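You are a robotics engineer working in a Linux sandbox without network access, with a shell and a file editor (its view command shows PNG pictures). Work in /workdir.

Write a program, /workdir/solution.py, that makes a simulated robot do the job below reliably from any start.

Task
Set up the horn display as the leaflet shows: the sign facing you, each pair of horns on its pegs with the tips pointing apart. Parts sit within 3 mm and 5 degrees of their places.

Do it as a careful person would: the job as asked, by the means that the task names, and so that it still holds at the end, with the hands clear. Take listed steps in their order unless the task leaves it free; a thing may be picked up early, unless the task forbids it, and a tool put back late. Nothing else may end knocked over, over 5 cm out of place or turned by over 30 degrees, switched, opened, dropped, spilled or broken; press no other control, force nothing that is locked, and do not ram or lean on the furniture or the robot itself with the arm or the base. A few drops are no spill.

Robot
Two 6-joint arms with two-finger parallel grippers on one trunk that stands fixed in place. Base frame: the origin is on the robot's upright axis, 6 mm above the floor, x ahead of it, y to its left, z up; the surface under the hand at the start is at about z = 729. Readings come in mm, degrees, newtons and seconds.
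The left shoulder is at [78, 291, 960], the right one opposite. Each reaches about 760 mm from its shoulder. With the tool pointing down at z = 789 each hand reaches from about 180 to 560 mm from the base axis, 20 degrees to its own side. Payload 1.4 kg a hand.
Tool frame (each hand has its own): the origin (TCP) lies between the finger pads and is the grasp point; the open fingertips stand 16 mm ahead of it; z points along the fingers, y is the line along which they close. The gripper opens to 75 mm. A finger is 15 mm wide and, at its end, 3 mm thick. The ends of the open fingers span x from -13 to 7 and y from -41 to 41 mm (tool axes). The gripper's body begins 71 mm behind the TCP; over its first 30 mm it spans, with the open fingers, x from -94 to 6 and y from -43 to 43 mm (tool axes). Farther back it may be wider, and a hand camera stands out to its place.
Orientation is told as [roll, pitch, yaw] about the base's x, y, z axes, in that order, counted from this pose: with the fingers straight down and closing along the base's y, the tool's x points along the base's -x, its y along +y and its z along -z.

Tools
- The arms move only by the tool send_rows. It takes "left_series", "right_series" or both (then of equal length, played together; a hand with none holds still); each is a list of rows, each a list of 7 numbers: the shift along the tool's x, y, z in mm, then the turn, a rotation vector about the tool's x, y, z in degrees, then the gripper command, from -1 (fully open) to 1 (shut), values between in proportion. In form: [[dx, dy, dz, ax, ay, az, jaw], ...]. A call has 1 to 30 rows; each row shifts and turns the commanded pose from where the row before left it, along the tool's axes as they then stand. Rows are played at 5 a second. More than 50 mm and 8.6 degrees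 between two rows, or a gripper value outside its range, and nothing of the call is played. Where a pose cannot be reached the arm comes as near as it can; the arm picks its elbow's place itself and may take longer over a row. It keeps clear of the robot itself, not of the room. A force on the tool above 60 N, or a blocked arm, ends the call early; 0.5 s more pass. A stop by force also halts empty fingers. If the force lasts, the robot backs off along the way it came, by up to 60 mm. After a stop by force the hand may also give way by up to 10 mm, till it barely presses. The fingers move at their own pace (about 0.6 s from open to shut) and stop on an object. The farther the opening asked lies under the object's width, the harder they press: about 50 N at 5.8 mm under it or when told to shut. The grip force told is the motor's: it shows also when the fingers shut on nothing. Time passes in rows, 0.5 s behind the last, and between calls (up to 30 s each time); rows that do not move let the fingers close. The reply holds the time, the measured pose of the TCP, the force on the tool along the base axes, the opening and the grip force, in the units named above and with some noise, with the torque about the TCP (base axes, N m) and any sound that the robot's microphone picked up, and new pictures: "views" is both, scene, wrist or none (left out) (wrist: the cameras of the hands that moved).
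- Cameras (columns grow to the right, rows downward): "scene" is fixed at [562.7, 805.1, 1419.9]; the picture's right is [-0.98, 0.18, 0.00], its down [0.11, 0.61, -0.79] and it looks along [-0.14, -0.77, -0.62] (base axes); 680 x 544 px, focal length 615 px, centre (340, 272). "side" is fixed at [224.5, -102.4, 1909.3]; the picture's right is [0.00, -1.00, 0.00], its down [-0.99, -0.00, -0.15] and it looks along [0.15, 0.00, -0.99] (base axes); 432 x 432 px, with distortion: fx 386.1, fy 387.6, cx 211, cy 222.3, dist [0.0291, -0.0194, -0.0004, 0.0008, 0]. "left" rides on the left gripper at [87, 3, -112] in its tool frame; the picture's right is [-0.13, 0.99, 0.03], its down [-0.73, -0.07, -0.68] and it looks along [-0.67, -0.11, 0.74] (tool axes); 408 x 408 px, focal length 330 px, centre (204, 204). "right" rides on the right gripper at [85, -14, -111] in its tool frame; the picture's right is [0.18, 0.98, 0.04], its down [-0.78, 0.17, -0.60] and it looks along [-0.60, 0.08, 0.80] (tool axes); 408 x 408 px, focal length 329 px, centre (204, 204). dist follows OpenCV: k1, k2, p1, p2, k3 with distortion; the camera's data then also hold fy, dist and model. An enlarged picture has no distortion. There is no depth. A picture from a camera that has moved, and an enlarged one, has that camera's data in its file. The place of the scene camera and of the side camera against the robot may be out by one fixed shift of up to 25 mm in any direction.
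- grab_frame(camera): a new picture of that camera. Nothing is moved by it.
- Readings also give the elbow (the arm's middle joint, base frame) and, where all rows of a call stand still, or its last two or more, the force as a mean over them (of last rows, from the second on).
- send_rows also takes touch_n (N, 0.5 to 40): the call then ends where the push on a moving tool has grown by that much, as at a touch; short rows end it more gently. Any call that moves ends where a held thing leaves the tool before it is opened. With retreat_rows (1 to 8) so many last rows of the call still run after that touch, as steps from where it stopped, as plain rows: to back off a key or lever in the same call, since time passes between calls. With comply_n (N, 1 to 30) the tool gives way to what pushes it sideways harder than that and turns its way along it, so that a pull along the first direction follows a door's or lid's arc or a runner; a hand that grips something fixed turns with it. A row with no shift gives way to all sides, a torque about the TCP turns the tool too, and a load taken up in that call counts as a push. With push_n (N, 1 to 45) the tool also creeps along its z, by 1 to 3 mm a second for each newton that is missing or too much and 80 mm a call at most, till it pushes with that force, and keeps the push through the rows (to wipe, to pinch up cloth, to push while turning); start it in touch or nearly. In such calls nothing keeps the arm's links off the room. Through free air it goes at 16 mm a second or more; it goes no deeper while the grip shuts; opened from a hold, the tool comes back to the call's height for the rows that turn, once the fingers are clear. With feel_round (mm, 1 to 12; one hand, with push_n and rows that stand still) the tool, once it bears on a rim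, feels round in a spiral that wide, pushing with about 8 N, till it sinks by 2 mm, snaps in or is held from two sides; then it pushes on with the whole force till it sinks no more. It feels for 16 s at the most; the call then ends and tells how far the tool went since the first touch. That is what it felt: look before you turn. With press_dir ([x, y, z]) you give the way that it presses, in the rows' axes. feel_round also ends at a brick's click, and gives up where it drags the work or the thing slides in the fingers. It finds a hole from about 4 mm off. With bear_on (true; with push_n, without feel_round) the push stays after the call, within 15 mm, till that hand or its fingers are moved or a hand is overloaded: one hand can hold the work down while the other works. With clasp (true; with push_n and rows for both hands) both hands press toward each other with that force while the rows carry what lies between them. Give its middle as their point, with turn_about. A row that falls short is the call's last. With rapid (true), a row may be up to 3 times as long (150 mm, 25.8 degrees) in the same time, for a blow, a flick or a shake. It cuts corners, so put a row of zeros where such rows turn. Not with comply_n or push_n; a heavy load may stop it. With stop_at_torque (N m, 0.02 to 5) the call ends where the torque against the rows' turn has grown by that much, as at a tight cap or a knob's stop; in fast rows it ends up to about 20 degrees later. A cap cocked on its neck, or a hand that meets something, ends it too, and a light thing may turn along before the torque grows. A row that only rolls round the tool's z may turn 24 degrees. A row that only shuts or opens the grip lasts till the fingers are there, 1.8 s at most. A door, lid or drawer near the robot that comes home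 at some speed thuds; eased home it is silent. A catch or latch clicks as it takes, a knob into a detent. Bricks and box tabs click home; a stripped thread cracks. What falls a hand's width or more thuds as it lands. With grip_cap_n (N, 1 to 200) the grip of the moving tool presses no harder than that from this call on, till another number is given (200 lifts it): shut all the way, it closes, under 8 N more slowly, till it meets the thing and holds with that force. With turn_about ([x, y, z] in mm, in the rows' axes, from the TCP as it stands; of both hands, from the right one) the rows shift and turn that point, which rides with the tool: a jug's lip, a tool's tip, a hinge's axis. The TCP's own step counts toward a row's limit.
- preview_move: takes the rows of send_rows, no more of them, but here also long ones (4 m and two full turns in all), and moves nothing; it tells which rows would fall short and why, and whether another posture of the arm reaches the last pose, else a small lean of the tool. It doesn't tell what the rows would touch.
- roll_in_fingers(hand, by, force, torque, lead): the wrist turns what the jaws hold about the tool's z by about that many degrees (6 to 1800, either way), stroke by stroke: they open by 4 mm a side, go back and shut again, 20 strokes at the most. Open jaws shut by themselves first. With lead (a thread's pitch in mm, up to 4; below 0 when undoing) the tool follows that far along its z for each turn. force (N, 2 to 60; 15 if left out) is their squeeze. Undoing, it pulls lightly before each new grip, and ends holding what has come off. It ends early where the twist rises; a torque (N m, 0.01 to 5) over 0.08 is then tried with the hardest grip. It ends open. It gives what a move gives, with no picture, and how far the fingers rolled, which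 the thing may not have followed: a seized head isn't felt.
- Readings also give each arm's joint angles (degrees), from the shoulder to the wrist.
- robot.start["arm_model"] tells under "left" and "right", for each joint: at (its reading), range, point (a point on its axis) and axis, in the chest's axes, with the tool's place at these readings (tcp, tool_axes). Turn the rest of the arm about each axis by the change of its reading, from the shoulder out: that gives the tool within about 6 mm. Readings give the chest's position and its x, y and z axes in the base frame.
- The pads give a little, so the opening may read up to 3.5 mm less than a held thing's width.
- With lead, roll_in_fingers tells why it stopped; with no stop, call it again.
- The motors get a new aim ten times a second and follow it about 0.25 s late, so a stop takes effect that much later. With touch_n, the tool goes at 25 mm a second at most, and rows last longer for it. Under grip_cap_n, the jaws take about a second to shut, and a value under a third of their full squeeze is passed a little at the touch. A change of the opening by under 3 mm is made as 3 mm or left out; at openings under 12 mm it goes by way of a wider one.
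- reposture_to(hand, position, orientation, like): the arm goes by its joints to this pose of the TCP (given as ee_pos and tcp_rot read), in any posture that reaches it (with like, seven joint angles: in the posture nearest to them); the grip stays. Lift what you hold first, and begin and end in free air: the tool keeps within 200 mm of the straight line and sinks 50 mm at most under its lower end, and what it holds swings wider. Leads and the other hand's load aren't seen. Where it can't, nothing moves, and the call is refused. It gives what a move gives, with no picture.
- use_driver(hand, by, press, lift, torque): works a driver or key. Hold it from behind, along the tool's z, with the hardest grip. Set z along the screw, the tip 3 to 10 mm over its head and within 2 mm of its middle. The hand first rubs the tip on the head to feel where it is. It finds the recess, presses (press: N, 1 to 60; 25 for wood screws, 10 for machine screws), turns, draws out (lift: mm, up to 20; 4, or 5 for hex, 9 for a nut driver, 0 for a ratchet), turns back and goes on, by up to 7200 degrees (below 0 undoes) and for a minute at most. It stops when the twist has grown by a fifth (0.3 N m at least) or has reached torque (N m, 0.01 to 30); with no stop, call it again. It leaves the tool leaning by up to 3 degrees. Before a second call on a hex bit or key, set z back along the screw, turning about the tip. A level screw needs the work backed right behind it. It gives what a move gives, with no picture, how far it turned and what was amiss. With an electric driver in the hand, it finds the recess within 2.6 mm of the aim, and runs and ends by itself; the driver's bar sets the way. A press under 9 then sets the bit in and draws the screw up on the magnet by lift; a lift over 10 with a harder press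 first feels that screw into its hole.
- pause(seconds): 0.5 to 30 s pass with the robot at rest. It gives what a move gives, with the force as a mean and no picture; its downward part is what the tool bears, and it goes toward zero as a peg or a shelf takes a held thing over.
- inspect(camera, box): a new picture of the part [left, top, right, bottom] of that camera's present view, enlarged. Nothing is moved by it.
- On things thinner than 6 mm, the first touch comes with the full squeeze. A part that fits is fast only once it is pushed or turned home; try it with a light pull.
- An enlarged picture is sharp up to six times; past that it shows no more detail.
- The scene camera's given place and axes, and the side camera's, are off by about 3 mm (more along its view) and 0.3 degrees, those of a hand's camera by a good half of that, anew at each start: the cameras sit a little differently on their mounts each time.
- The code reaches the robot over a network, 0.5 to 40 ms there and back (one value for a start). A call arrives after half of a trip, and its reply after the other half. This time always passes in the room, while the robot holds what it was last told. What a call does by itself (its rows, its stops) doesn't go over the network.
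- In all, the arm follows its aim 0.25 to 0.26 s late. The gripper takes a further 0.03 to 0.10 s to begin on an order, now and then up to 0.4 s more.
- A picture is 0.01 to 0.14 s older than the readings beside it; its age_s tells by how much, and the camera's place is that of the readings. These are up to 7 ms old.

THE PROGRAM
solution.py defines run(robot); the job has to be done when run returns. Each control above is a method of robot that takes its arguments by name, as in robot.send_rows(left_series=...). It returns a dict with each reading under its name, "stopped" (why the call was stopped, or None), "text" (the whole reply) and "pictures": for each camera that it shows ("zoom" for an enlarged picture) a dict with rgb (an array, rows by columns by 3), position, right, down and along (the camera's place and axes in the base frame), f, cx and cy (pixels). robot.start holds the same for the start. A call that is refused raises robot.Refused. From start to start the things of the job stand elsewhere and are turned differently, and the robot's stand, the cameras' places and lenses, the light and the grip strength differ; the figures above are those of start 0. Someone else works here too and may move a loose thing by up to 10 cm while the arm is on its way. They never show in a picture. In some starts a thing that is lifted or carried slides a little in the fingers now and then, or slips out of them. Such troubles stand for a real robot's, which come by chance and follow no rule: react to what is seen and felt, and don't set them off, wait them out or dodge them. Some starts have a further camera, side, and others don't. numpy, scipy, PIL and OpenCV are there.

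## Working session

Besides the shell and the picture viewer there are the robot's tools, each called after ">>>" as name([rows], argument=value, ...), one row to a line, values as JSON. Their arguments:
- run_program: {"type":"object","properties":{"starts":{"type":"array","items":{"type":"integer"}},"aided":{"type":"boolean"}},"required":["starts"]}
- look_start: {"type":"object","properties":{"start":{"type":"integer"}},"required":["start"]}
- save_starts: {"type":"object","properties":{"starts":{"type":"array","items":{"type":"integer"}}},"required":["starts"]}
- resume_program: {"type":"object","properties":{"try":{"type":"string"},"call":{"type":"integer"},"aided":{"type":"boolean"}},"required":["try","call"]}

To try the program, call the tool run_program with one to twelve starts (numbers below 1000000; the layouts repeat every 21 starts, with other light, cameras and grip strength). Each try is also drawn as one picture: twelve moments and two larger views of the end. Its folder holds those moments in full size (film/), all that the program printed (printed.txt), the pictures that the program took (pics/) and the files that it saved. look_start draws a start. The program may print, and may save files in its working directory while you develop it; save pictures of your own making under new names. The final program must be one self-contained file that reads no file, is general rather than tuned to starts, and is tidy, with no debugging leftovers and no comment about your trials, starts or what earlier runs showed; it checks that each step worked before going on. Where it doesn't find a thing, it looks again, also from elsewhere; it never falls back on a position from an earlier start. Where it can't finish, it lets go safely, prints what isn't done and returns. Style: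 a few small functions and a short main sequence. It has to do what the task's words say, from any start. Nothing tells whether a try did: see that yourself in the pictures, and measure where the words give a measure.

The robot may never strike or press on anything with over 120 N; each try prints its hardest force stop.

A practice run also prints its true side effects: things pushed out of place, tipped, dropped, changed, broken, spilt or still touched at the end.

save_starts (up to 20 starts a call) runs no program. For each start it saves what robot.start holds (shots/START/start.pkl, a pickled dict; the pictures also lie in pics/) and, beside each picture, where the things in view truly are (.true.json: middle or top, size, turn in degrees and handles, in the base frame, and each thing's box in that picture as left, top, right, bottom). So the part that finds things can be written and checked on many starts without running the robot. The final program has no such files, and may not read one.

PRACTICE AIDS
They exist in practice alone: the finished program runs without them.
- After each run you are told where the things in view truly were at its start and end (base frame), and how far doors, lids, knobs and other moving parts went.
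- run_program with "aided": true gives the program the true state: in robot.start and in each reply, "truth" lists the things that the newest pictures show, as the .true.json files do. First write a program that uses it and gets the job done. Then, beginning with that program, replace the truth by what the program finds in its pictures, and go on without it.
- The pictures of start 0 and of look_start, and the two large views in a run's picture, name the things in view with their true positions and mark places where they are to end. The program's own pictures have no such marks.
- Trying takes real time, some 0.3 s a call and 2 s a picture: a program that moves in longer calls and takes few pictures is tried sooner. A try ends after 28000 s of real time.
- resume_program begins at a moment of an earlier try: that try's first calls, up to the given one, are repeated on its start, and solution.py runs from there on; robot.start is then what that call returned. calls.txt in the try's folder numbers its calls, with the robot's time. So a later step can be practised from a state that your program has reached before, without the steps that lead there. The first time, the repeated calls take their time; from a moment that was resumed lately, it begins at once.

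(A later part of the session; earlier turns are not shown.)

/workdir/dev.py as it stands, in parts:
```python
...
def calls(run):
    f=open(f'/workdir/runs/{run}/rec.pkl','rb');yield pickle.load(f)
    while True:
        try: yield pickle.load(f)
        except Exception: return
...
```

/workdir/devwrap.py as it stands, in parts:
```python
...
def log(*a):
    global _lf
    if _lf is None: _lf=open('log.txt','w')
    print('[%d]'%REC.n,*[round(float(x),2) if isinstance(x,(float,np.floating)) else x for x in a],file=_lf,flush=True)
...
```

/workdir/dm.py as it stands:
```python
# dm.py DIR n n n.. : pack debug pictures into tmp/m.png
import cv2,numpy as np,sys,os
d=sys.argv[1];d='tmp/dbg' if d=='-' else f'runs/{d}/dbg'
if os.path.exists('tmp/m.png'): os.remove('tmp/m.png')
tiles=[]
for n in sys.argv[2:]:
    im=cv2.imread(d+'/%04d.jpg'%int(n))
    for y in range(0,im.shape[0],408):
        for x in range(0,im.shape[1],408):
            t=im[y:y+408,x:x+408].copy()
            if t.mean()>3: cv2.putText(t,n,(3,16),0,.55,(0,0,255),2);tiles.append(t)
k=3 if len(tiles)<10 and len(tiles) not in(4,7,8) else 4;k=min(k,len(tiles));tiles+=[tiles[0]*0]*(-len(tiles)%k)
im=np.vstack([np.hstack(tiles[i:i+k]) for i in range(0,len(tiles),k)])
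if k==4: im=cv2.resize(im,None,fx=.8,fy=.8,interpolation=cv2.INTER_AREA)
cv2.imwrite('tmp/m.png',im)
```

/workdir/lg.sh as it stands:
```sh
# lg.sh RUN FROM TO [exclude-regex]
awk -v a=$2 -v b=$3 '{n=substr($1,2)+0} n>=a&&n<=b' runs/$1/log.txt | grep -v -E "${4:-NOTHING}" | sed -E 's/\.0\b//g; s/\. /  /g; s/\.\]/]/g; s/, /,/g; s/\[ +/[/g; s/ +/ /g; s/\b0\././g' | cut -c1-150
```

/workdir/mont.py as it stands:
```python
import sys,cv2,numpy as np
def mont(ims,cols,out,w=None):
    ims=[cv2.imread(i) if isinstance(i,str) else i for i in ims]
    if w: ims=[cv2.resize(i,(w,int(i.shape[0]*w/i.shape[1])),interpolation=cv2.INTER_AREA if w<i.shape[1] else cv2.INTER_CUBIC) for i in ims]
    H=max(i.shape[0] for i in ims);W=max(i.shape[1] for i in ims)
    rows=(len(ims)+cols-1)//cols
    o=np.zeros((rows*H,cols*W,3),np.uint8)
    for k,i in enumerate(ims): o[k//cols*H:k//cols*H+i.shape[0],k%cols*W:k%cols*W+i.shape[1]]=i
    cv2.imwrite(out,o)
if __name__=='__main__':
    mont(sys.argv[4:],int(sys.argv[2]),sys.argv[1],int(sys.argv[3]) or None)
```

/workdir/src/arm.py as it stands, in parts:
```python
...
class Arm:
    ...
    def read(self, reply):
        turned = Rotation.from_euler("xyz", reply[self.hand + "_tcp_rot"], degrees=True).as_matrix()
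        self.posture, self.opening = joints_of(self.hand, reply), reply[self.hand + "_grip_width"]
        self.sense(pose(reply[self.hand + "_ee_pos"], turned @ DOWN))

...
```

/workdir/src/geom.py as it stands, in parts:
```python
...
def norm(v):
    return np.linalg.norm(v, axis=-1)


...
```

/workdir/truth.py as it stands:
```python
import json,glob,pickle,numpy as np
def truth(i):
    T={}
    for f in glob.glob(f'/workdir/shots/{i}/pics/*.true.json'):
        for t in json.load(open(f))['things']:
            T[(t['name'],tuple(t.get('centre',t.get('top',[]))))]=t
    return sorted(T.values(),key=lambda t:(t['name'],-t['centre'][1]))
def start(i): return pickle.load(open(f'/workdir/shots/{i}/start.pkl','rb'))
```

```bash
cd /workdir && bash lg.sh 021_start14 110 1745 'ease|meas|settle| off |grip|home|NO MOVE|inf|follow' | sed -E 's/ rim .*//; s/ \[0 0 0\]$//' | cut -c1-90
```

```text
[125] ##### left side 229.1
[125] == hand over 4.43 right side [57.7 -0 89.3] [-9.5 0 -3.1]
[175] == mount .19 left side [-2.3 -.1 65.5] [6.7 .1 -7.4]
[199] PLUNGED 0 [4 -.7 14.4 3.9 -.5 15.8]
[210] PLUNGED 1 [-.3 .4 10 -.3 .6 10.3]
[217] AUDIT .7 [.3 .5 -.1 .2 -.1 .3]
[218] ##### right side 320.1
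[218] == hand over 5.02 left side [57.8 -0 112.7] [-9.8 0 -2.1]
[268] == mount .21 right side [-3.1 -.4 66.4] [6.7 0 -7.4]
[288] PLUNGED 0 [5.9 -.2 13.7 5.9 -.1 15.4]
[300] PLUNGED 1 [5.4 2 18.9 5.4 2.3 20.5]
[312] TROUBLE something is in the way of the right hand
[320] == mount 1.17 right side [-2.6 -.3 66.2] [6.8 .1 -7.4]
[340] PLUNGED 0 [5.4 -.5 11.9 5.4 -.9 13.5]
[352] PLUNGED 1 [2.4 1.2 17.5 2.4 1.7 18.4]
[368] PLUNGED 2 [-4.1 .4 19.3 -4.2 .4 17.6]
[380] PLUNGED 3 [-2.5 .4 14.6 -2.7 .4 10.3]
[391] TROUBLE something is in the way of the right hand
[399] == hand over 5.8 right side [2.4 .1 69.6] [7.9 -0 -6.2]
[427] == hand over 3.43 left side [50.3 -.2 30.6] [-9.9 -0 -1.1]
[456] == mount 1.28 right side [-2.9 .1 66.5] [5 0 -8.7]
[481] PLUNGED 0 [6.7 .3 14.2 6.7 .3 16.2]
[493] PLUNGED 1 [-.4 0 11 -.4 -.2 11.5]
[501] AUDIT .61 [-.2 -.2 .1 -.1 0 -0 ]
[502] ##### lower shelf 578.2
[502] == mount 1.7 left shelf [-0 36.9 4.8] [0 -6.4 -7.7]
[565] PLUNGED 0 [.5 .6 8 -.6 .6 7.1]
[579] PLUNGED 1 [-.2 .7 3.1 .3 .7 3.4]
[589] AUDIT .75 [-.2 .7 .1 .1 -0 -0 ]
[590] ##### upper shelf 642.8
[590] == mount 7.05 left shelf [-0 36.9 4.8] [0 -6.4 -7.7] [0 -8 0]
[649] PLUNGED 0 [.3 -.4 4.1 -.5 -.5 4.2]
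[660] AUDIT .68 [.3 -.2 -0 -0 0 0 ]
[661] ##### sign 693.5
[661] == hand over 6.82 right sign [0 -12.4 51.7] [0 0 -10]
[722] == mount 1.51 left sign [.1 90.1 57.5] [0 -9.9 -1.1] [0 -6 0]
[737] TROUBLE the sign is not where it should be
[745] == mount 2.65 left sign [0 91.4 59 ] [0 -10 -.7] [0 -6 0]
[780] PLUNGED 0 [1.7 1 25.1 -.1 1 26.4]
[801] PLUNGED 0 [.5 -.1 21.7 0 -.1 21.1]
[821] PLUNGED 1 [-.2 -.3 22.7 1.8 -.3 23.5]
[842] PLUNGED 2 [.4 -.3 18.8 .2 -.3 19.4]
[855] AUDIT .76 [.1 -.3 -.1 -.1 .2 .1]
[856] ##### left black horn 831.9
[856] == mount 4.47 left horn black [.9 5.5 30 ] [1.7 -7.9 -5.9]
[883] PLUNGED 0 [-.6 .9 3.9 -.6 .9 3.9]
[894] AUDIT .59 [.6 .1 .8 -0 0 -3 ]
[894] == mount -1.48 left horn black [-.8 7.6 28.3] [2 -8 -5.7]
[915] AUDIT .6 [.7 .2 1 -0 -0 1 ]
[916] ##### right gold horn 906.1
[916] == mount 2.9 right horn gold [-2.6 -4.6 22.8] [4.8 6.5 -5.9]
[953] PLUNGED 0 [-0 .2 6.6 -0 .2 6.6]
[964] AUDIT .62 [.5 -.6 1.3 -0 -0 .9]
[965] ##### right black horn 963.5
[966] ##### left gold horn 966.1
[966] == set down 4.89 right horn gold [5.2 2.6 23.3] [-6.4 -3.7 -6.7]
[996] down [-2.9 -6.5 2 -.9 .3 -.3]
[1005] look_for 20 .64 [-2.2 -5.8 .4 -0 0 .2]
[1005] == mount 2.73 left horn gold [4.9 3.8 22.8] [-6 -5.4 -5.9]
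[1038] PLUNGED 0 [4.8 -1.7 12.6 4.8 -1.7 12.6]
[1052] PLUNGED 1 [-.8 -.2 8.7 -.8 -.2 8.7]
[1064] AUDIT .56 [-.5 .2 1.2 -0 0 -.7]
[1065] ##### left red horn 1084.1
[1065] == mount 3.02 left horn red [5.2 2.6 23.3] [-6.4 -3.7 -6.7]
[1104] PLUNGED 0 [4.4 -1.1 12.7 4.4 -1.1 12.7]
[1118] PLUNGED 1 [4.9 -2.3 12.8 4.9 -2.3 12.8]
[1135] PLUNGED 2 [-.4 -.1 5.1 -.4 -.1 5.1]
[1145] AUDIT .57 [.2 .2 .8 -0 0 .2]
[1146] ##### right green horn 1174.3
[1146] == mount 2.03 right horn green [-2.3 -4.2 23.3] [4.4 6 -6.7]
[1178] PLUNGED 0 [2.8 -1.3 12.5 2.8 -1.3 12.5]
[1191] PLUNGED 1 [2.1 1.4 12.4 2.1 1.4 12.4]
[1202] PLUNGED 2 [3.1 -.7 12.4 3.1 -.7 12.4]
[1219] PLUNGED 3 [-.4 .2 5.3 -.4 .2 5.3]
[1228] AUDIT .67 [.1 -.2 1 -0 -0 1.6]
[1229] ##### right red horn 1269
[1229] == mount 3.03 left horn red [-1 -4.2 30.6] [4.4 6 -6.7]
[1266] PLUNGED 0 [-.5 .6 6.3 -.5 .6 6.3]
[1277] AUDIT .63 [-.1 -.4 .8 0 0 .7]
[1278] ##### left green horn 1321.2
[1278] == set down 5.03 right horn green [5.9 .5 23.3] [-7.4 -.8 -6.7]
[1305] == set down 4.03 right horn green [4.1 .4 22.8] [-7.2 -.7 -6.9]
[1307] TROUBLE the horn is not where it should be
[1315] == set down 5.55 right horn green [.6 1.6 18.6] [-7.2 -.2 -7 ] [.1 -3 0 ]
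[1317] TROUBLE the horn is not where it should be
[1325] == set down 5.88 right horn green [.2 2 18.6] [-7 -.4 -7.1] [.2 -3 0 ]
[1327] TROUBLE the horn is not where it should be
[1335] == set down 5.87 right horn green [.1 2 18 ] [-6.9 -.5 -7.2] [.4 -6 0 ]
[1337] TROUBLE the horn is not where it should be
[1345] == set down 6.3 right horn green [-.5 2.1 17.5] [-6.8 -.5 -7.3] [.4 -6 0 ]
[1347] TROUBLE the horn is not where it should be
[1355] == set down 7.01 right horn green [-.9 2 17.6] [-6.5 -.5 -7.6] [.4 -6 0 ]
[1370] look_for 110 .72 [4.9 10.1 -29.1 -.9 6.4 -10.8]
[1370] == mount 2.46 right horn green [-1.6 5.2 22.8] [3.3 -7.4 -5.9]
[1401] PLUNGED 0 [-.9 .3 6.1 -.9 .3 6.1]
[1412] AUDIT .58 [-.5 .2 .8 0 0 -2.4]
[1413] ##### left white horn 1453
[1413] == mount 1.92 left horn white [-2.3 4.2 23.3] [4.4 -6 -6.7]
[1447] PLUNGED 0 [.4 -.2 6.7 .4 -.2 6.7]
[1459] AUDIT .75 [0 0 1.4 0 0 .6]
[1460] ##### right blue horn 1511.9
[1460] == mount 4.27 left horn blue [.4 -.4 39.9] [5.8 .6 -8.1]
[1493] look_for 110 .62 [63.7 -46.4 -58.8 69.3 -89.5 40.4]
[1493] == set down 9.96 right horn blue [5.8 .6 17.6] [-8 -.8 -5.9] [1.9 -17.9 0 ]
[1507] TROUBLE the horn is not where it should be
[1515] == set down 6.11 right horn blue [2.9 1.8 17 ] [-7.4 -.9 -6.6] [1.4 -11.9 0 ]
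[1526] down [-2.8 .5 4.7 -.6 .9 -.3]
[1535] look_for 20 .66 [-4 1.2 1.9 -0 -0 -2.6]
[1535] == mount 2 right horn blue [4.9 -3.8 22.8] [-6 5.4 -5.9]
[1568] PLUNGED 0 [-.2 .3 8.5 -.2 .3 8.5]
[1579] AUDIT .67 [.1 .2 1.3 -0 -0 -3.6]
[1579] == mount -.51 right horn blue [3.8 -3.9 23.9] [-6.4 4.8 -6 ]
[1599] AUDIT .67 [-.2 -.1 1.1 -0 0 -.9]
[1600] ##### right white horn 1678.3
[1600] == mount 3.35 right horn white [4.1 -3.5 18.2] [-5.5 5 -6.7]
[1632] PLUNGED 0 [.5 .8 7.2 .5 .8 7.2]
[1643] AUDIT .72 [.1 -.4 .9 -0 0 -2.8]
[1643] == mount 1.97 right horn white [4.9 -3.8 22.8] [-6 5.4 -5.9]
[1663] AUDIT .68 [-.5 -.2 .5 -0 0 1.1]
[1664] ##### left blue horn 1755.3
[1679] CHECK left black horn .67 [.4 .1 .9 -0 -0 1.4]
[1679] CHECK left red horn .56 [0 -.3 .7 -0 0 .3]
[1679] CHECK right red horn .58 [0 .1 .9 0 0 .9]
[1679] CHECK left white horn .73 [.1 -.1 1.4 0 0 1 ]
[1679] CHECK right white horn .68 [-.2 .5 1.2 -0 0 .8]
[1691] CHECK right gold horn .62 [.6 -.2 1 0 0 -1.8]
[1691] CHECK left gold horn .57 [-.4 -.2 .9 -0 0 1.3]
[1691] CHECK right green horn .63 [.2 .3 1.1 0 0 1.8]
[1691] CHECK left green horn .6 [-.5 .2 .5 -0 0 -1.5]
[1691] CHECK right blue horn .66 [-.1 -0 3 -.7 .7 -2.4]
[1692] ##### right black horn 1789.1
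[1693] ##### right blue horn 1791.5
[1693] == mount 2.2 right horn blue [4.9 -3.8 22.8] [-6 5.4 -5.9]
[1725] PLUNGED 0 [-.7 .2 6.5 -.7 .2 6.5]
[1736] AUDIT .61 [-.3 .4 1.2 -0 -0 .6]
[1737] ##### left blue horn 1839.9
```

```bash
cd /workdir && bash lg.sh 021_start14 1278 1310 'NO' | cut -c1-130; bash lg.sh 021_start14 1355 1358 'NO' | cut -c1-130;  bash lg.sh 021_start14 1460 1484 'NO' | cut -c1-130; cat > rr.py <<'E'
# rr.py RUN FROM TO [name]: readings and truth per call
from dev import *
np.set_printoptions(precision=1,suppress=True,linewidth=160)
run,a,b=sys.argv[1],int(sys.argv[2]),int(sys.argv[3]);it=calls(run);next(it)
n0=int(open(f'runs/{run}/log.txt').read().split(']')[0][1:])-1 if os.environ.get('RES') else 0
for n,(name,k,r) in enumerate(it,n0+1):
    if n>b: break
    if n<a or name!='send_rows': continue
    h='left' if 'left_series' in k else 'right';p=np.array(r[h+'_ee_pos'])
    L=[t for t in r.get('truth') or [] if len(sys.argv)>4 and sys.argv[4] in t['name']];t=L and min(L,key=lambda t:norm(t['centre']-p))
    print(n,h[0],'t%.1f'%r['time_s'],len(k[h+'_series']),p,'g',r[h+'_grip_width'],r[h+'_grasp_force'],np.array(r[h+'_ft_force']),(np.array(t['centre'])-p,t['yaw'],t['tilt']) if t else '',(r['stopped'] or '')[:60])
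E
python rr.py 021_start14 1290 1306 green | sed 's/array//';python rr.py 021_start14 1355 1358 green | sed 's/array//'; python rr.py 021_start14 1472 1482 blue| sed 's/array//'; python rr.py 021_start7 121 131 side| sed 's/array//'
```

```text
[1278] ##### left green horn 1321.2
[1278] == set down 5.03 right horn green [5.9 .5 23.3] [-7.4 -.8 -6.7] [0 0 0]
[1282] meas horn [.7] [[.7,98]] seat [.2 0 .1 -0 0 -.2] piv [2.3 2.8 -.8]
[1283] ease [4.9 6.3 -9.5] push [-.8 1.1 -.8] [1.1,-.7,-.5]
[1284] ease [9.8 12.7 -19 ] push [-1.3 -.2 -.6] [2.7,-.3,-1]
[1285] meas horn [.67] [[.67,98]] seat [-0 0 -0 -0 0 -.3] piv [-.5 -.8 .3]
[1286] ease [6.2 7 -7.2] push [-0 1 -.2] [-.1,-.1,-.2]
[1287] ease [12.3 14 -14.3] push [.7 1 .8] [-.3,.3,.9]
[1288] settle 1 .41 F[1.8,-.3,-1.1] g40.9/0 lag[.2 1.2 .5]
[1290] grip 30 28.6 [-.1 -.5 .9 .3 .1 .2] F[-.1,-.7,.4] g30/17 lag[.8 1.2 .3]
[1291] ease [0 0 13] push [-.7 -.7 -3.2] [.9,-.2,-.6]
[1292] ease [0 0 26] push [-1.1 .2 -1.8] [.5,.2,-.6]
[1293] meas horn [.8] [[.81,74]] seat [.7 -0 -.7 0 -1.6 .1] piv [.8 1 0 ]
[1295] meas horn [.83] [[.83,73]] seat [0 -0 -0 0 -.3 .1] piv [.1 -.1 0 ]
[1297] STOP stopped in row 1 (right hand): the held thing left the tool; the commanded pose is now the measured one idth: 18.8
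[1297] TROUBLE the right arm was stopped (stopped in row 1 (right hand): the held thing left the tool; the commanded pose is now t
[1300] ease [-0 0 7.5] push [-1.1 -.4 -2.5] [.2,-.5,-.2]
[1301] ease [-0 0 15] push [-.3 -.1 -2 ] [.4,-.2,0]
[1305] follow_base .54 [.3 -.1 .3 -.1 .2 -0 ] .54
[1305] == set down 4.03 right horn green [4.1 .4 22.8] [-7.2 -.7 -6.9] [0 0 0]
[1307] meas horn [.34,.37] [[.43,49]] seat [-.7 1.3 -5.3 -2.8 -.2 -.1] piv [.5 -3.6 -4.2]
[1307] TROUBLE the horn is not where it should be
[1310] ease [-0 -0 7.5] push [.1 .2 -1.2] [.3,-.6,-.3]
[1355] follow_base .53 [.3 -.1 .3 -.1 .2 0 ] .53
[1355] == set down 7.01 right horn green [-.9 2 17.6] [-6.5 -.5 -7.6] [.4 -6 0 ]
[1356] STOP stopped in row 5 (right hand): the held thing left the tool; the commanded pose is now the measured one idth: 0
[1356] TROUBLE the right arm was stopped (stopped in row 5 (right hand): the held thing left the tool; the commanded pose is now t
[1460] ##### right blue horn 1511.9
[1460] == mount 4.27 left horn blue [.4 -.4 39.9] [5.8 .6 -8.1] [0 0 0]
[1464] meas horn [.71] [[.71,98]] seat [.1 0 0 0 -0 0 ] piv [.5 -.2 -1 ]
[1465] ease [-2.2 5.8 -7.9] push [.7 -.8 -.2] [.9,-.2,.1]
[1466] ease [-4.4 11.6 -15.7] push [-0 -1.5 -.2] [-.6,.4,.7]
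[1467] ease [-6.5 17.4 -23.6] push [.2 -.9 .3] [.5,-.5,-.1]
[1468] meas horn [.71] [[.71,97]] seat [0 0 0 0 -0 0] piv [-.3 -.3 .2]
[1469] ease [-1 7.1 -9 ] push [.9 0 -.6] [.4,-1.4,-.1]
[1470] ease [-2.1 14.1 -18 ] push [.3 -.3 -1 ] [.4,-.3,-.1]
[1470] settle 0 .55 F[.4,-.3,-.1] g34.7/0 lag[3.6 -2.3 1 ]
[1472] grip 24.9 22.09 [-.6 -.1 1.2 -.2 -0 0 ] F[.8,-.5,1.1] g24.9/16 lag[3.5 -.8 1.5]
[1473] ease [0 0 13] push [-.5 -1 -1.2] [-.9,.9,.1]
[1474] ease [0 0 26] push [.7 -.6 -3 ] [-.3,-.2,-1.2]
[1475] meas horn [.72] [[.72,87]] seat [.8 -.2 -.8 0 -1.4 -.2] piv [-.4 .9 -.2]
[1478] STOP stopped in row 1 (left hand): the held thing left the tool; the commanded pose is now the measured one width: 41.2
[1478] TROUBLE the right arm was stopped (stopped in row 1 (left hand): the held thing left the tool; the commanded pose is now th
1290 r t1336.4 1 [ 588.5 -313.8  759.9] g 30.0 16.7 [-0.1 -0.7  0.4] (([-0.5,  0.8, 14.1]), 134.0, 0) 
1291 r t1337.7 4 [ 587.8 -314.6  769.7] g 30.0 16.2 [ 0.9 -0.2 -0.6] (([-0.8,  1.6, 14.3]), 134.0, 0) 
1292 r t1339.0 4 [ 587.4 -313.7  784.1] g 30.0 16.5 [ 0.5  0.2 -0.6] (([-0.4,  0.7, 13.9]), 134.0, 0) 
1294 r t1343.6 20 [ 591.9 -369.1  806.7] g 30.0 16.0 [-2.3  0.6 -0.5] (([ 0.1, -3.9, 12.3]), 20.0, 2) 
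1296 r t1344.4 1 [ 605.  -379.9  786.1] g 30.0 0.0 [-2.2 -0.6  0.2] (([ -2. ,   5.9, -12.1]), 13.0, 0) 
1297 r t1345.4 2 [ 606.  -380.4  783.4] g 18.8 15.8 [-0.9 -0.1  0. ] (([-4. ,  5.4, -8.4]), 13.0, 0) stopped in row 1 (right hand): the held thing left the tool;
1298 l t1346.1 1 [ 213.9  206.3 1040.7] g 38.9 0.1 [ 0.  -1.1  0.4] (([ 325.1, -300.3, -201.7]), -175.0, 0) 
1299 r t1346.8 1 [ 606.1 -380.1  783.5] g 18.5 16.5 [-0.8  0.2  0. ] (([-4.1,  5.1, -8.5]), 13.0, 0) 
1300 r t1347.9 3 [ 605.  -380.5  788.5] g 18.5 16.2 [ 0.2 -0.5 -0.2] (([-4. ,  5.5, -9.5]), 13.0, 1) 
1301 r t1349.1 3 [ 605.8 -380.3  796.5] g 18.5 16.6 [ 0.4 -0.2  0. ] (([-4.8,  5.3, -9.5]), 13.0, 1) 
1306 r t1354.3 19 [ 406.9 -350.8  797.2] g 18.5 16.3 [0.1 0.9 0. ] (([-5.9,  4.8, -8.2]), 21.0, 9) 
1356 r t1387.6 5 [ 585.5 -386.3  784.5] g 0.0 42.1 [ 2.6 -0.2  0.8] (([-12.5,   6.3, -10.5]), 17.0, 0) stopped in row 5 (right hand): the held thing left the tool;
1357 l t1388.3 1 [ 213.9  206.3 1040.7] g 38.9 0.1 [0.  0.4 0.7] (([ 325.1, -300.3, -201.7]), -175.0, 0) 
1358 r t1389.1 1 [ 585.5 -386.5  784.2] g 0.0 42.1 [ 0.1 -0.8  0.6] (([-12.5,   6.5, -10.2]), 17.0, 0) 
1472 l t1526.8 1 [407.7 401.6 781.1] g 24.9 16.3 [ 0.8 -0.5  1.1] (([ 339.3, -792.6,  -40.1]), 119.0, 107) 
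1473 l t1528.1 4 [407.3 400.6 792.9] g 24.9 16.1 [-0.9  0.9  0.1] (([ 339.7, -791.6,  -51.9]), 119.0, 107) 
1474 l t1529.4 4 [408.6 401.1 804.1] g 24.9 15.8 [-0.3 -0.2 -1.2] (([ 338.4, -792.1,  -63.1]), 119.0, 107) 
1476 r t1530.2 1 [ 212.7 -203.9 1039.6] g 41.2 0.2 [-0.3  0.6 -0.2] (([ 534.3, -187.1, -298.6]), 119.0, 107) 
1477 l t1536.9 30 [481.2 -92.4 860.6] g 21.8 0.0 [-2.1  1.8  0. ] (([ 265.8, -298.6, -119.6]), 119.0, 107) 
1478 r t1538.1 1 [ 212.7 -203.9 1039.5] g 41.2 0.1 [-0.2  0.2  1.3] (([ 534.3, -187.1, -298.5]), 119.0, 107) stopped in row 1 (left hand): the held thing left the tool; 
1479 l t1538.8 1 [481.3 -93.  858.7] g 0.0 29.6 [ 1.5 -0.7  0. ] (([ 265.7, -298. , -117.7]), 119.0, 107) 
1480 l t1539.7 1 [481.1 -93.1 858.6] g 10.9 0.0 [ 0.1 -0.2 -0.7] (([ 265.9, -297.9, -117.6]), 119.0, 107) 
1481 l t1541.6 7 [477.1 -65.7 898.8] g 10.9 0.0 [ 1.6 -0.7 -0.1] (([ 269.9, -325.3, -157.8]), 119.0, 107) 
1482 r t1542.3 1 [ 212.9 -203.9 1039.5] g 41.2 0.1 [-0.7 -0.9 -0.2] (([ 534.1, -187.1, -298.5]), 119.0, 107) 
121 l t210.3 3 [540.5 -55.6 846.9] g 35.0 0.0 [-1.3  0.9 -0.3] (([ 13.5,   5.6, -16.9]), -79.0, 0) 
122 l t211.5 3 [548.3 -52.8 838.1] g 35.0 0.1 [ 0.3 -0.3  0.2] (([ 5.7,  2.8, -8.1]), -79.0, 0) 
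123 l t213.5 1 [548.5 -53.9 837.1] g 8.2 31.0 [-1.4  0.8 -0.2] (([ 5.5,  3.9, -7.1]), -79.0, 0) 
124 l t214.2 1 [548.5 -53.9 837.1] g 8.2 31.3 [-0.9  2.2 -0.2] (([ 5.5,  3.9, -7.1]), -79.0, 0) 
125 l t215.3 3 [548.6 -53.7 845.6] g 8.2 31.2 [-0.7  0.4 -0.4] (([ 5.4,  3.7, -7.6]), -79.0, 1) 
126 l t216.5 3 [547.6 -53.2 854.4] g 8.2 31.6 [ 1.4 -3.  -0.7] (([ 5.4,  4.2, -8.4]), -79.0, 1) 
127 l t217.6 3 [548.4 -53.7 866.7] g 7.8 29.1 [-2.9  2.9 -0.4] (([ 11.6,   4.7, -27.7]), -79.0, 11) 
130 l t218.6 1 [548.3 -53.2 867.7] g 7.8 29.2 [-1.4  1.9 -0.7] (([ 10.7,   4.2, -27.7]), -79.0, 11) 
131 l t219.7 3 [548.4 -53.5 874.9] g 7.8 28.8 [-3.6  2.4 -1.1] (([ 10.6,   4.5, -27.9]), -79.0, 11) 
```

```bash
cd /workdir && python dm.py 021_start7 557 597; bash lg.sh 021_start7 546 600 'ease' | cut -c1-140;  bash lg.sh 021_start14 283 312 'NO' | cut -c1-140
```

```text
[546] meas sign [.76] [[.79,154],[.54,25],[.68,222]] seat [.5 0 -.1 .1 -.2 .3] piv [.1 .5 -.1]
[546] off [3.2 .9 26.9 0 0 .3]
[546] PLUNGED 0 [.9 1.1 27.1 -.5 .8 27.1] rim 32.15 push [0 -1 .1] drift [.4 -.4] F[1.1,0,-.1] g5/53 lag[.5 -2.2 -.9]
[551] meas sign [.7] [[.74,153],[.51,25],[.68,221]] seat [.3 -0 -.5 .1 0 -.1] piv [-0 .2 -.6]
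[551] off [2.9 .7 25.6 .1 -.1 .2]
[552] settle 1 .6 F[.9,-.6,.2] g5/53 lag[1 -1.6 -1.1]
[557] meas sign [.79] [[.79,151],[.67,22],[.62,215]] seat [-.2 -.1 .6 -.2 .2 .1] piv [0 -.1 .5]
[557] off [1.8 -1.1 20.3 -1.9 -0 -0 ]
[557] PLUNGED 0 [-.6 -.9 24.4 .4 -.8 16.3] rim 22.86 push [1.1 -2.8 3.4] drift [.4 -.4] F[2.1,-.5,1.4] g5/53 lag[2.1 -4.4 2.3]
[562] meas sign [.79] [[.81,155],[.5,23],[.68,221]] seat [-.1 -0 -.2 .1 -.1 0 ] piv [0 -.1 -.2]
[562] off [1.9 -1.5 26 .4 .1 -0 ]
[564] settle 2 .64 F[1.5,-.1,.8] g5/53 lag[-.4 -4 -.3]
[569] meas sign [.8] [[.8,151],[.45,22],[.66,222]] seat [.2 0 .1 -.5 -.1 -0 ] piv [-0 .2 .1]
[569] off [1.6 -1.7 22.2 -1.4 .5 .1]
[569] PLUNGED 1 [-.4 -1.6 25.2 -.3 -1.6 19.3] rim 22.86 push [.2 -2 3.5] drift [.4 -.4] F[-1.4,-.2,.3] g5/53 lag[-.2 -6 3.3]
[574] meas sign [.76] [[.77,152],[.51,24],[.64,217]] seat [.6 .1 -.4 .1 -.3 -.1] piv [-.1 .5 -.4]
[574] off [1.8 -1.5 25.7 .6 .4 -0 ]
[578] settle 4 .64 F[-3.3,.3,-1.5] g5/53 lag[-1.5 -3.9 .2]
[583] meas sign [.8] [[.81,151],[.76,22],[.64,222]] seat [-.5 -.1 .3 -.3 .3 0 ] piv [-0 -.4 .2]
[583] off [1.6 -2 21 -2.1 .3 .2]
[583] PLUNGED 2 [-.4 -1.7 25.7 -.1 -1.8 16.4] rim 22.86 push [1.4 -2.7 2.8] drift [.4 -.4] F[-2.3,-.3,.6] g5/53 lag[-.1 -6.5 3 ]
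[589] meas sign [.81] [[.81,180],[.65,59],[.65,222]] seat [.2 .1 .1 .1 .1 -0 ] piv [.1 .2 -0 ]
[589] off [2.8 -1.1 25.1 -.3 0 -.4]
[592] settle 3 .66 F[-2.4,.6,-1.3] g5/53 lag[-1.6 -5 .4]
[597] meas sign [.78] [[.76,153],[.67,22],[.59,225]] seat [-.3 0 .1 -.3 .1 .1] piv [.1 -.2 .1]
[597] off [1.9 -1.8 22.9 -2.3 .1 .3]
[597] PLUNGED 3 [-.1 -1.3 28 -.3 -1.6 18 ] rim 22.86 push [1.9 -3.5 4.3] drift [.5 -.4] F[-.2,.2,1.4] g5/53 lag[.3 -8.5 4.7]
[283] settle 1 .57 F[.4,-.8,0] g8.7/34 lag[-3.7 .3 -1.9]
[288] meas side [.55,.48] [[.56,237],[.6,83]] seat [.2 -0 -.1 .3 .3 -.1] piv [.2 .1 0 ]
[288] off [5.5 -.3 14.6 -.3 -1.4 .1]
[288] PLUNGED 0 [5.9 -.2 13.7 5.9 -.1 15.4] rim 14.92 push [4.9 .1 2.7] drift [1 .3] F[1.2,.1,-.5] g8.7/35 lag[1.2 .4 .8]
[290] ease [-5.7 .5 .6] push [1.5 -.1 .9] [1.5,-.1,.9]
[293] meas side [.57,.5] [[.57,255],[.66,99]] seat [.1 0 -0 0 .2 0 ] piv [.1 0 0 ]
[293] off [1.3 -.1 18.7 -.3 -.4 .2]
[295] settle 2 .58 F[-2,-.1,.8] g8.7/34 lag[-1.4 -.9 .2]
[300] meas side [.57,.5] [[.57,252],[.67,96]] seat [-0 -0 -.3 -.2 .2 -.1] piv [.2 0 -.2]
[300] off [5.2 1.8 19.7 .4 -1.3 .3]
[300] PLUNGED 1 [5.4 2 18.9 5.4 2.3 20.5] rim 14.92 push [5.2 2.1 7.7] drift [.9 .3] F[-1.8,-.4,6] g8.7/35 lag[3.8 1.2 8 ]
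[302] ease [-5.5 -3 -1.9] push [4.8 1.6 2 ] [1.8,.6,2.8]
[305] meas side [.58,.51] [[.58,253],[.65,99]] seat [.1 -0 0 -0 .1 0 ] piv [0 0 .1]
[305] off [5.3 1.7 19.2 .4 -1 -.2]
[312] TROUBLE something is in the way of the right hand
```

View /workdir/tmp/m.png

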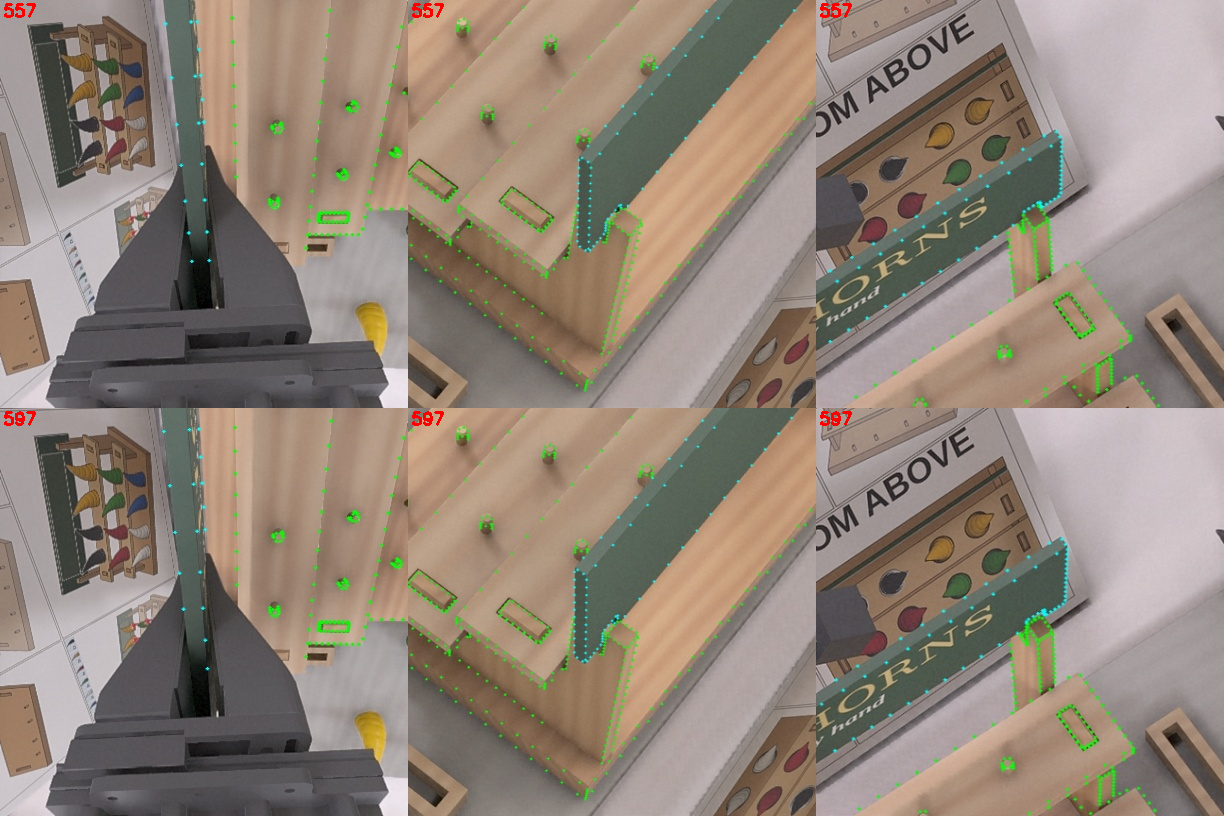

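```bash
cd /workdir && python dm.py 021_start14 288 300; python rr.py 021_start14 283 312 side | sed 's/array//'; python rr.py 021_start14 335 390 side | sed 's/array//' | awk '$4>10'
```

```text
283 r t371.4 1 [ 581.7 -130.8  844.1] g 8.7 34.1 [ 0.4 -0.8  0. ] (([-3.7,  0.8, -1.1]), -88.0, 0) 
284 r t377.9 30 [ 585.4 -131.1  841. ] g 8.7 34.5 [-1.1 -0.4  0.3] (([-3.4,  1.1,  0. ]), -88.0, 1) 
285 r t382.0 18 [ 584.6 -131.5  839.4] g 8.7 34.6 [ 1.2  0.1 -0.5] (([-3.6,  1.5, -0.4]), -88.0, 1) 
289 r t383.5 3 [ 586.1 -132.1  842.4] g 8.7 34.6 [-1.4 -0.5 -0.8] (([-4.1,  2.1, -0.4]), -88.0, 1) 
290 r t384.4 2 [ 581.9 -131.8  843.8] g 8.7 34.6 [ 1.5 -0.1  0.9] (([-3.9,  1.8, -0.8]), -88.0, 0) 
294 r t385.7 1 [ 580.1 -132.1  843.7] g 8.7 34.8 [1.9 0.  1.2] (([-4.1,  1.1, -0.7]), -88.0, 0) 
295 r t386.5 1 [ 580.8 -132.4  842.8] g 8.7 34.1 [-2.  -0.1  0.8] (([-3.8,  1.4,  0.2]), -88.0, 0) 
296 r t393.0 30 [ 584.2 -130.3  842.3] g 8.7 34.6 [-2.5 -0.2  5.1] (([-3.2,  1.3,  0.7]), -88.0, 1) 
297 r t397.1 18 [ 584.  -130.8  842.3] g 8.7 34.6 [-1.8 -0.4  6. ] (([-3. ,  1.8,  0.7]), -88.0, 2) 
301 r t398.6 3 [ 585.5 -129.4  842.8] g 8.7 34.8 [-2.2 -1.3  1. ] (([-3.5,  0.4,  0.2]), -88.0, 1) 
302 r t399.7 3 [ 584.7 -130.8  843. ] g 8.7 34.5 [1.8 0.6 2.8] (([-2.7,  1.8,  0. ]), -88.0, 1) 
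306 r t401.0 2 [ 582.5 -130.4  843.1] g 8.7 34.4 [ 0.2 -0.7  3.5] (([-2.5,  0.4, -0.1]), -88.0, 1) 
307 r t401.9 2 [ 580.5 -132.5  842.5] g 8.7 34.7 [-1.1 -0.1  3.5] (([-3.5,  1.5,  0.5]), -88.0, 1) 
308 r t402.6 1 [ 580.4 -132.6  842.5] g 8.7 34.3 [0.4 0.5 2.4] (([-3.4,  1.6,  0.5]), -88.0, 1) 
309 r t403.3 1 [ 580.4 -132.8  842.3] g 8.7 33.8 [ 0.7 -0.6  6.3] (([-3.4,  1.8,  0.7]), -88.0, 1) 
310 r t404.0 1 [ 580.1 -132.3  842.1] g 8.7 34.7 [0.6 0.3 7.9] (([-3.1,  1.3,  0.9]), -88.0, 1) 
311 r t404.8 1 [ 580.4 -132.3  841.8] g 8.7 34.3 [0.7 0.1 5.3] (([-2.4,  1.3,  1.2]), -88.0, 1) 
312 r t405.9 3 [ 581.5 -131.9  841.9] g 8.7 34.9 [-0.6 -0.7  2.2] (([-3.5,  0.9,  0.1]), -88.0, 1) 
336 r t422.8 30 [ 586.  -132.8  839.1] g 8.7 34.4 [-0.2 -0.6  0.9] (([-4. ,  1.8, -0.1]), -88.0, 1) 
337 r t426.9 18 [ 584.2 -131.9  837.3] g 8.7 34.5 [ 0.6  0.4 -0.4] (([-3.2, -0.1, -0.3]), -88.0, 2) 
348 r t437.7 30 [ 582.7 -131.3  842. ] g 8.7 34.8 [-3.2 -0.4  7.6] (([-3.7,  1.3,  1. ]), -87.0, 1) 
349 r t441.9 18 [ 582.  -131.   841.4] g 8.7 34.5 [-2.1 -1.   9.2] (([-3. ,  1. ,  1.6]), -87.0, 1) 
364 r t455.3 30 [ 582.2 -131.3  840.2] g 8.7 34.6 [-3.7 -1.3  8.8] (([-3.2,  1.3,  1.8]), -88.0, 1) 
365 r t459.4 18 [ 582.1 -131.3  840. ] g 8.7 34.2 [-0.9 -1.8 10.4] (([-3.1,  1.3,  2. ]), -88.0, 1) 
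376 r t470.4 30 [ 589.8 -131.9  836.6] g 8.7 35.0 [-2.9 -1.4  9. ] (([-3.8,  0.9,  4.4]), -88.0, 3) 
377 r t474.5 18 [ 589.6 -130.7  836. ] g 8.7 34.5 [-0.5 -0.7  9. ] (([-3.6, -0.3,  4. ]), -88.0, 4) 
```

View /workdir/tmp/m.png

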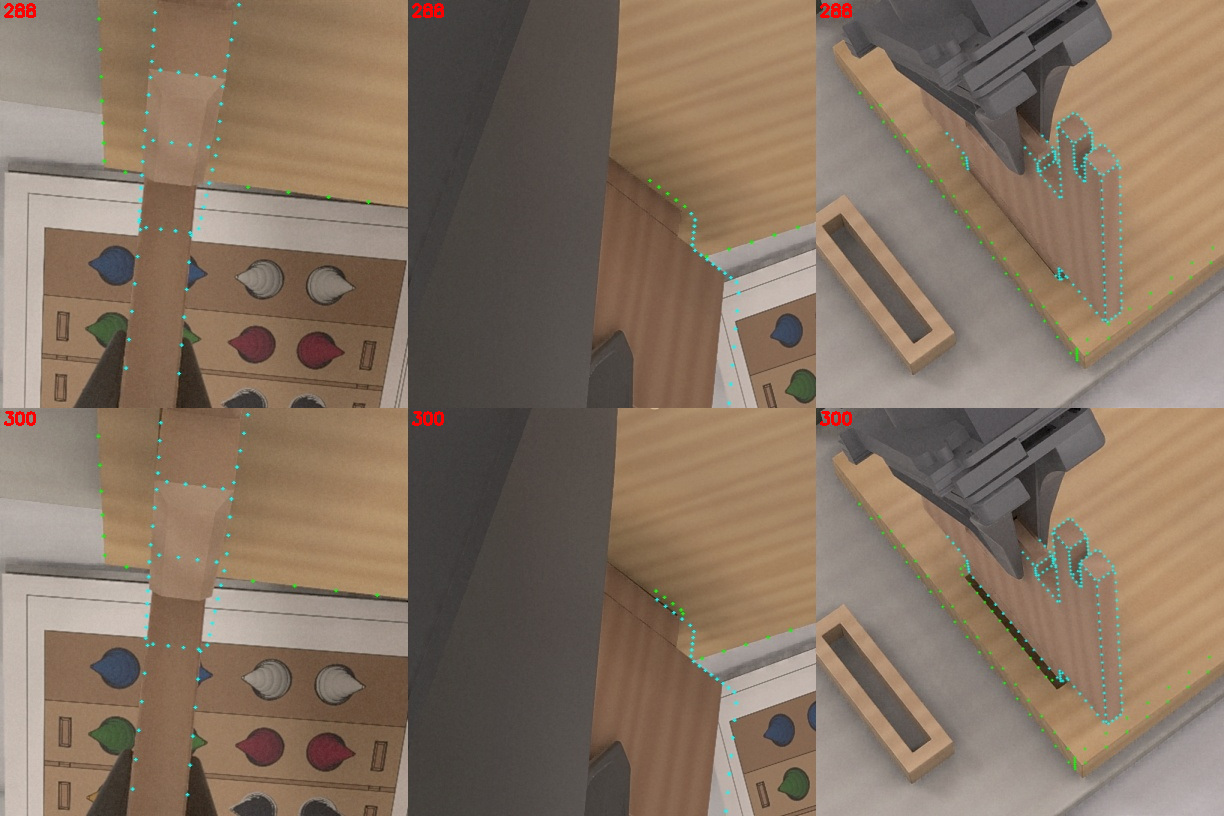

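```bash
cd /workdir && bash lg.sh 021_start14 250 283 'ease' | cut -c1-140; python rr.py 021_start14 258 283 side | sed 's/array//'; bash lg.sh 021_start14 312 481 'ease|settle|off|PLU|follow|==' | cut -c1-100 | head -40
```

```text
[253] meas side [.64] [[.64,441]] seat [-0 0 0 .1 0 0 ] piv [3.4 3.3 -.5]
[258] meas side [.66] [[.66,378]] seat [-0 0 0 0 0 -0] piv [2 -1.5 -1 ]
[261] settle 1 .52 F[-1.5,.4,0] g34.7/0 lag[-.5 .1 .8]
[263] grip 8.7 8.91 [.9 -.2 .4 -0 .1 .5] F[.5,.3,.2] g8.7/36 lag[-.3 .3 .4]
[268] meas side [.64] [[.64,384]] seat [.1 .4 .1 .2 0 .4] piv [.3 0 .2]
[268] == mount .21 right side [-3.1 -.4 66.4] [6.7 0 -7.4] [0 0 0]
[273] meas side [.64] [[.64,283]] seat [-0 -.2 -.1 .1 -0 -0 ] piv [0 .2 -.1]
[277] meas side [.62] [[.62,267],[.58,135]] seat [-.1 .1 -.1 0 -.3 -.1] piv [-0 -.1 -.1]
[277] off [-3.4 2 29.7 .2 .3 .7]
[282] meas side [.61] [[.62,263],[.58,111]] seat [.1 0 .1 -.2 .1 -.1] piv [-0 -0 .2]
[282] off [-.3 2.2 18.6 .3 .4 .3]
[283] settle 1 .57 F[.4,-.8,0] g8.7/34 lag[-3.7 .3 -1.9]
259 r t353.5 2 [469.3 -62.9 962.7] g 34.7 0.1 [-1.  -0.2  0.6] (([-1.3, 10.9, -5.7]), 10.0, 29) 
260 r t354.4 2 [468.  -52.4 957.2] g 34.7 0.0 [ 0.9 -0.6  1.4] (([ 1. ,  0.4, -0.2]), 10.0, 29) 
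261 r t355.1 1 [469.5 -53.5 957.6] g 34.7 0.1 [-1.5  0.4  0. ] (([-1.5,  1.5, -0.6]), 10.0, 29) 
262 r t356.8 1 [469.7 -53.3 957.2] g 8.7 35.5 [ 0.   0.5 -0.1] (([-1.7,  1.3, -0.2]), 10.0, 29) 
263 r t357.5 1 [469.7 -53.3 957.2] g 8.7 35.6 [0.5 0.3 0.2] (([-1.7,  1.3, -0.2]), 10.0, 29) 
264 l t358.4 1 [ 445.   -12.7 1009.6] g 34.7 0.1 [ 1.2 -0.8  0.6] (([ 22. , -39.3, -53.6]), 11.0, 29) 
265 l t360.3 7 [ 429.9   29.2 1030.5] g 34.7 0.0 [ 0.8  0.  -0.3] (([ 37.1, -81.2, -74.5]), 11.0, 29) 
269 l t363.5 12 [ 212.4  206.3 1040.9] g 34.7 0.0 [ 0.2 -0.6 -0.7] (([ 254.6, -258.3,  -84.9]), 11.0, 29) 
270 r t366.6 13 [ 566.4 -122.3  862.9] g 8.7 34.2 [-2.3 -0.5 -0.7] (([-3.4, -0.7, -0.9]), -75.0, 3) 
274 r t367.8 2 [ 578.5 -128.7  857.4] g 8.7 34.7 [-0.7  0.8  0.1] (([-3.5, -0.3, -0.4]), -87.0, 0) 
278 r t369.2 3 [ 580.  -128.6  852.2] g 8.7 34.6 [-0.8 -1.   0.4] (([-3. , -0.4, -1.2]), -87.0, 0) 
279 r t370.3 3 [ 581.7 -129.4  845.7] g 8.7 34.5 [-0.2 -0.6 -0.7] (([-3.7,  1.4, -0.7]), -87.0, 0) 
283 r t371.4 1 [ 581.7 -130.8  844.1] g 8.7 34.1 [ 0.4 -0.8  0. ] (([-3.7,  0.8, -1.1]), -88.0, 0) 
[312] TROUBLE something is in the way of the right hand
[323] meas side [.6] [[.6,252]] seat [-.1 -.1 -.1 0 -0 0 ] piv [-0 .1 -.1]
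[327] meas side [.54,.52] [[.54,254],[.73,117]] seat [.1 0 0 -0 0 .1] piv [.1 -0 .1]
[332] meas side [.59,.52] [[.59,251],[.63,96]] seat [0 -0 -.1 -.1 .1 -0 ] piv [.1 0 -0 ]
[340] meas side [.56,.48] [[.56,230],[.58,86]] seat [0 -0 0 0 .1 0 ] piv [-0 -0 .1]
[345] meas side [.58,.51] [[.58,254],[.65,98]] seat [-0 0 0 -.1 0 -0 ] piv [-0 -0 -0]
[352] meas side [.58,.49] [[.59,256],[.63,100]] seat [-.1 -0 -.4 -.1 .3 0 ] piv [.2 0 -.3]
[357] meas side [.58,.5] [[.57,254],[.66,98]] seat [.1 -0 .2 .1 .1 -0 ] piv [-0 0 .2]
[368] meas side [.44,.47] [[.54,258],[.69,100]] seat [.9 -.2 -4.1 -.2 3 0 ] piv [3.5 .4 -2.2]
[373] meas side [.54,.47] [[.54,257],[.78,97]] seat [.9 0 -.3 .2 .5 .1] piv [.8 0 .5]
[380] meas side [.31,.26,.49] [[.65,236],[.73,89]] seat [4.9 -0 3.3 -.3 5.3 -0 ] piv [.5 -0 5.7]
[385] meas side [.63] [[.63,235],[.78,92]] seat [-.6 -.1 -.2 0 -.1 0 ] piv [-.2 .1 -.6]
[391] TROUBLE something is in the way of the right hand
[403] meas side [.69] [[.69,437]] seat [.8 -0 .3 -0 -.2 .1] piv [-.5 -0 .7]
[410] meas side [.73] [[.73,510]] seat [-.1 -0 -0 0 -0 0 ] piv [-.4 -1.5 .3]
[416] meas side [.74] [[.74,500]] seat [-.1 -0 .1 -0 -0 0 ] piv [-.6 .2 .2]
[421] grip 8.7 8.91 [.3 -.3 .3 .1 .2 -.2] F[.5,-.4,.4] g8.7/40 lag[.1 -.2 1.7]
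[427] meas side [.72] [[.73,583]] seat [-.6 -.1 -.2 .2 -0 .6] piv [1 -.1 -.1]
[432] meas side [.65] [[.66,554]] seat [-.1 -.1 0 0 0 .2] piv [.2 .1 .1]
[439] meas side [.73] [[.73,468]] seat [-.1 0 .1 -0 -0 -.1] piv [-.6 .9 -1.5]
[445] meas side [.76] [[.77,440]] seat [-0 -.1 0 0 0 .1] piv [.9 -1.1 -.1]
[450] grip 8.4 8.91 [1 -.2 .3 -.2 0 0 ] F[1.4,.5,1] g8.4/40 lag[-1.1 .7 .1]
[456] meas side [.77] [[.77,414]] seat [-.4 -.1 -.3 -.1 -0 -0 ] piv [.1 0 -.5]
[462] meas side [.6,.54] [[.61,231]] seat [-1 .3 .7 -.1 3.5 -.5] piv [-1.2 -.6 .3]
[466] meas side [.57,.58] [[.66,241],[.79,129]] seat [3.5 -.2 1.4 .1 1 .2] piv [2.2 .3 3.2]
[471] meas side [.7] [[.7,245],[.76,113]] seat [-0 -0 -.1 -0 0 .1] piv [0 0 -.1]
[481] meas side [.66] [[.68,238],[.78,95]] seat [-0 -0 .1 -0 -.1 0 ] piv [-.1 0 0 ]
```

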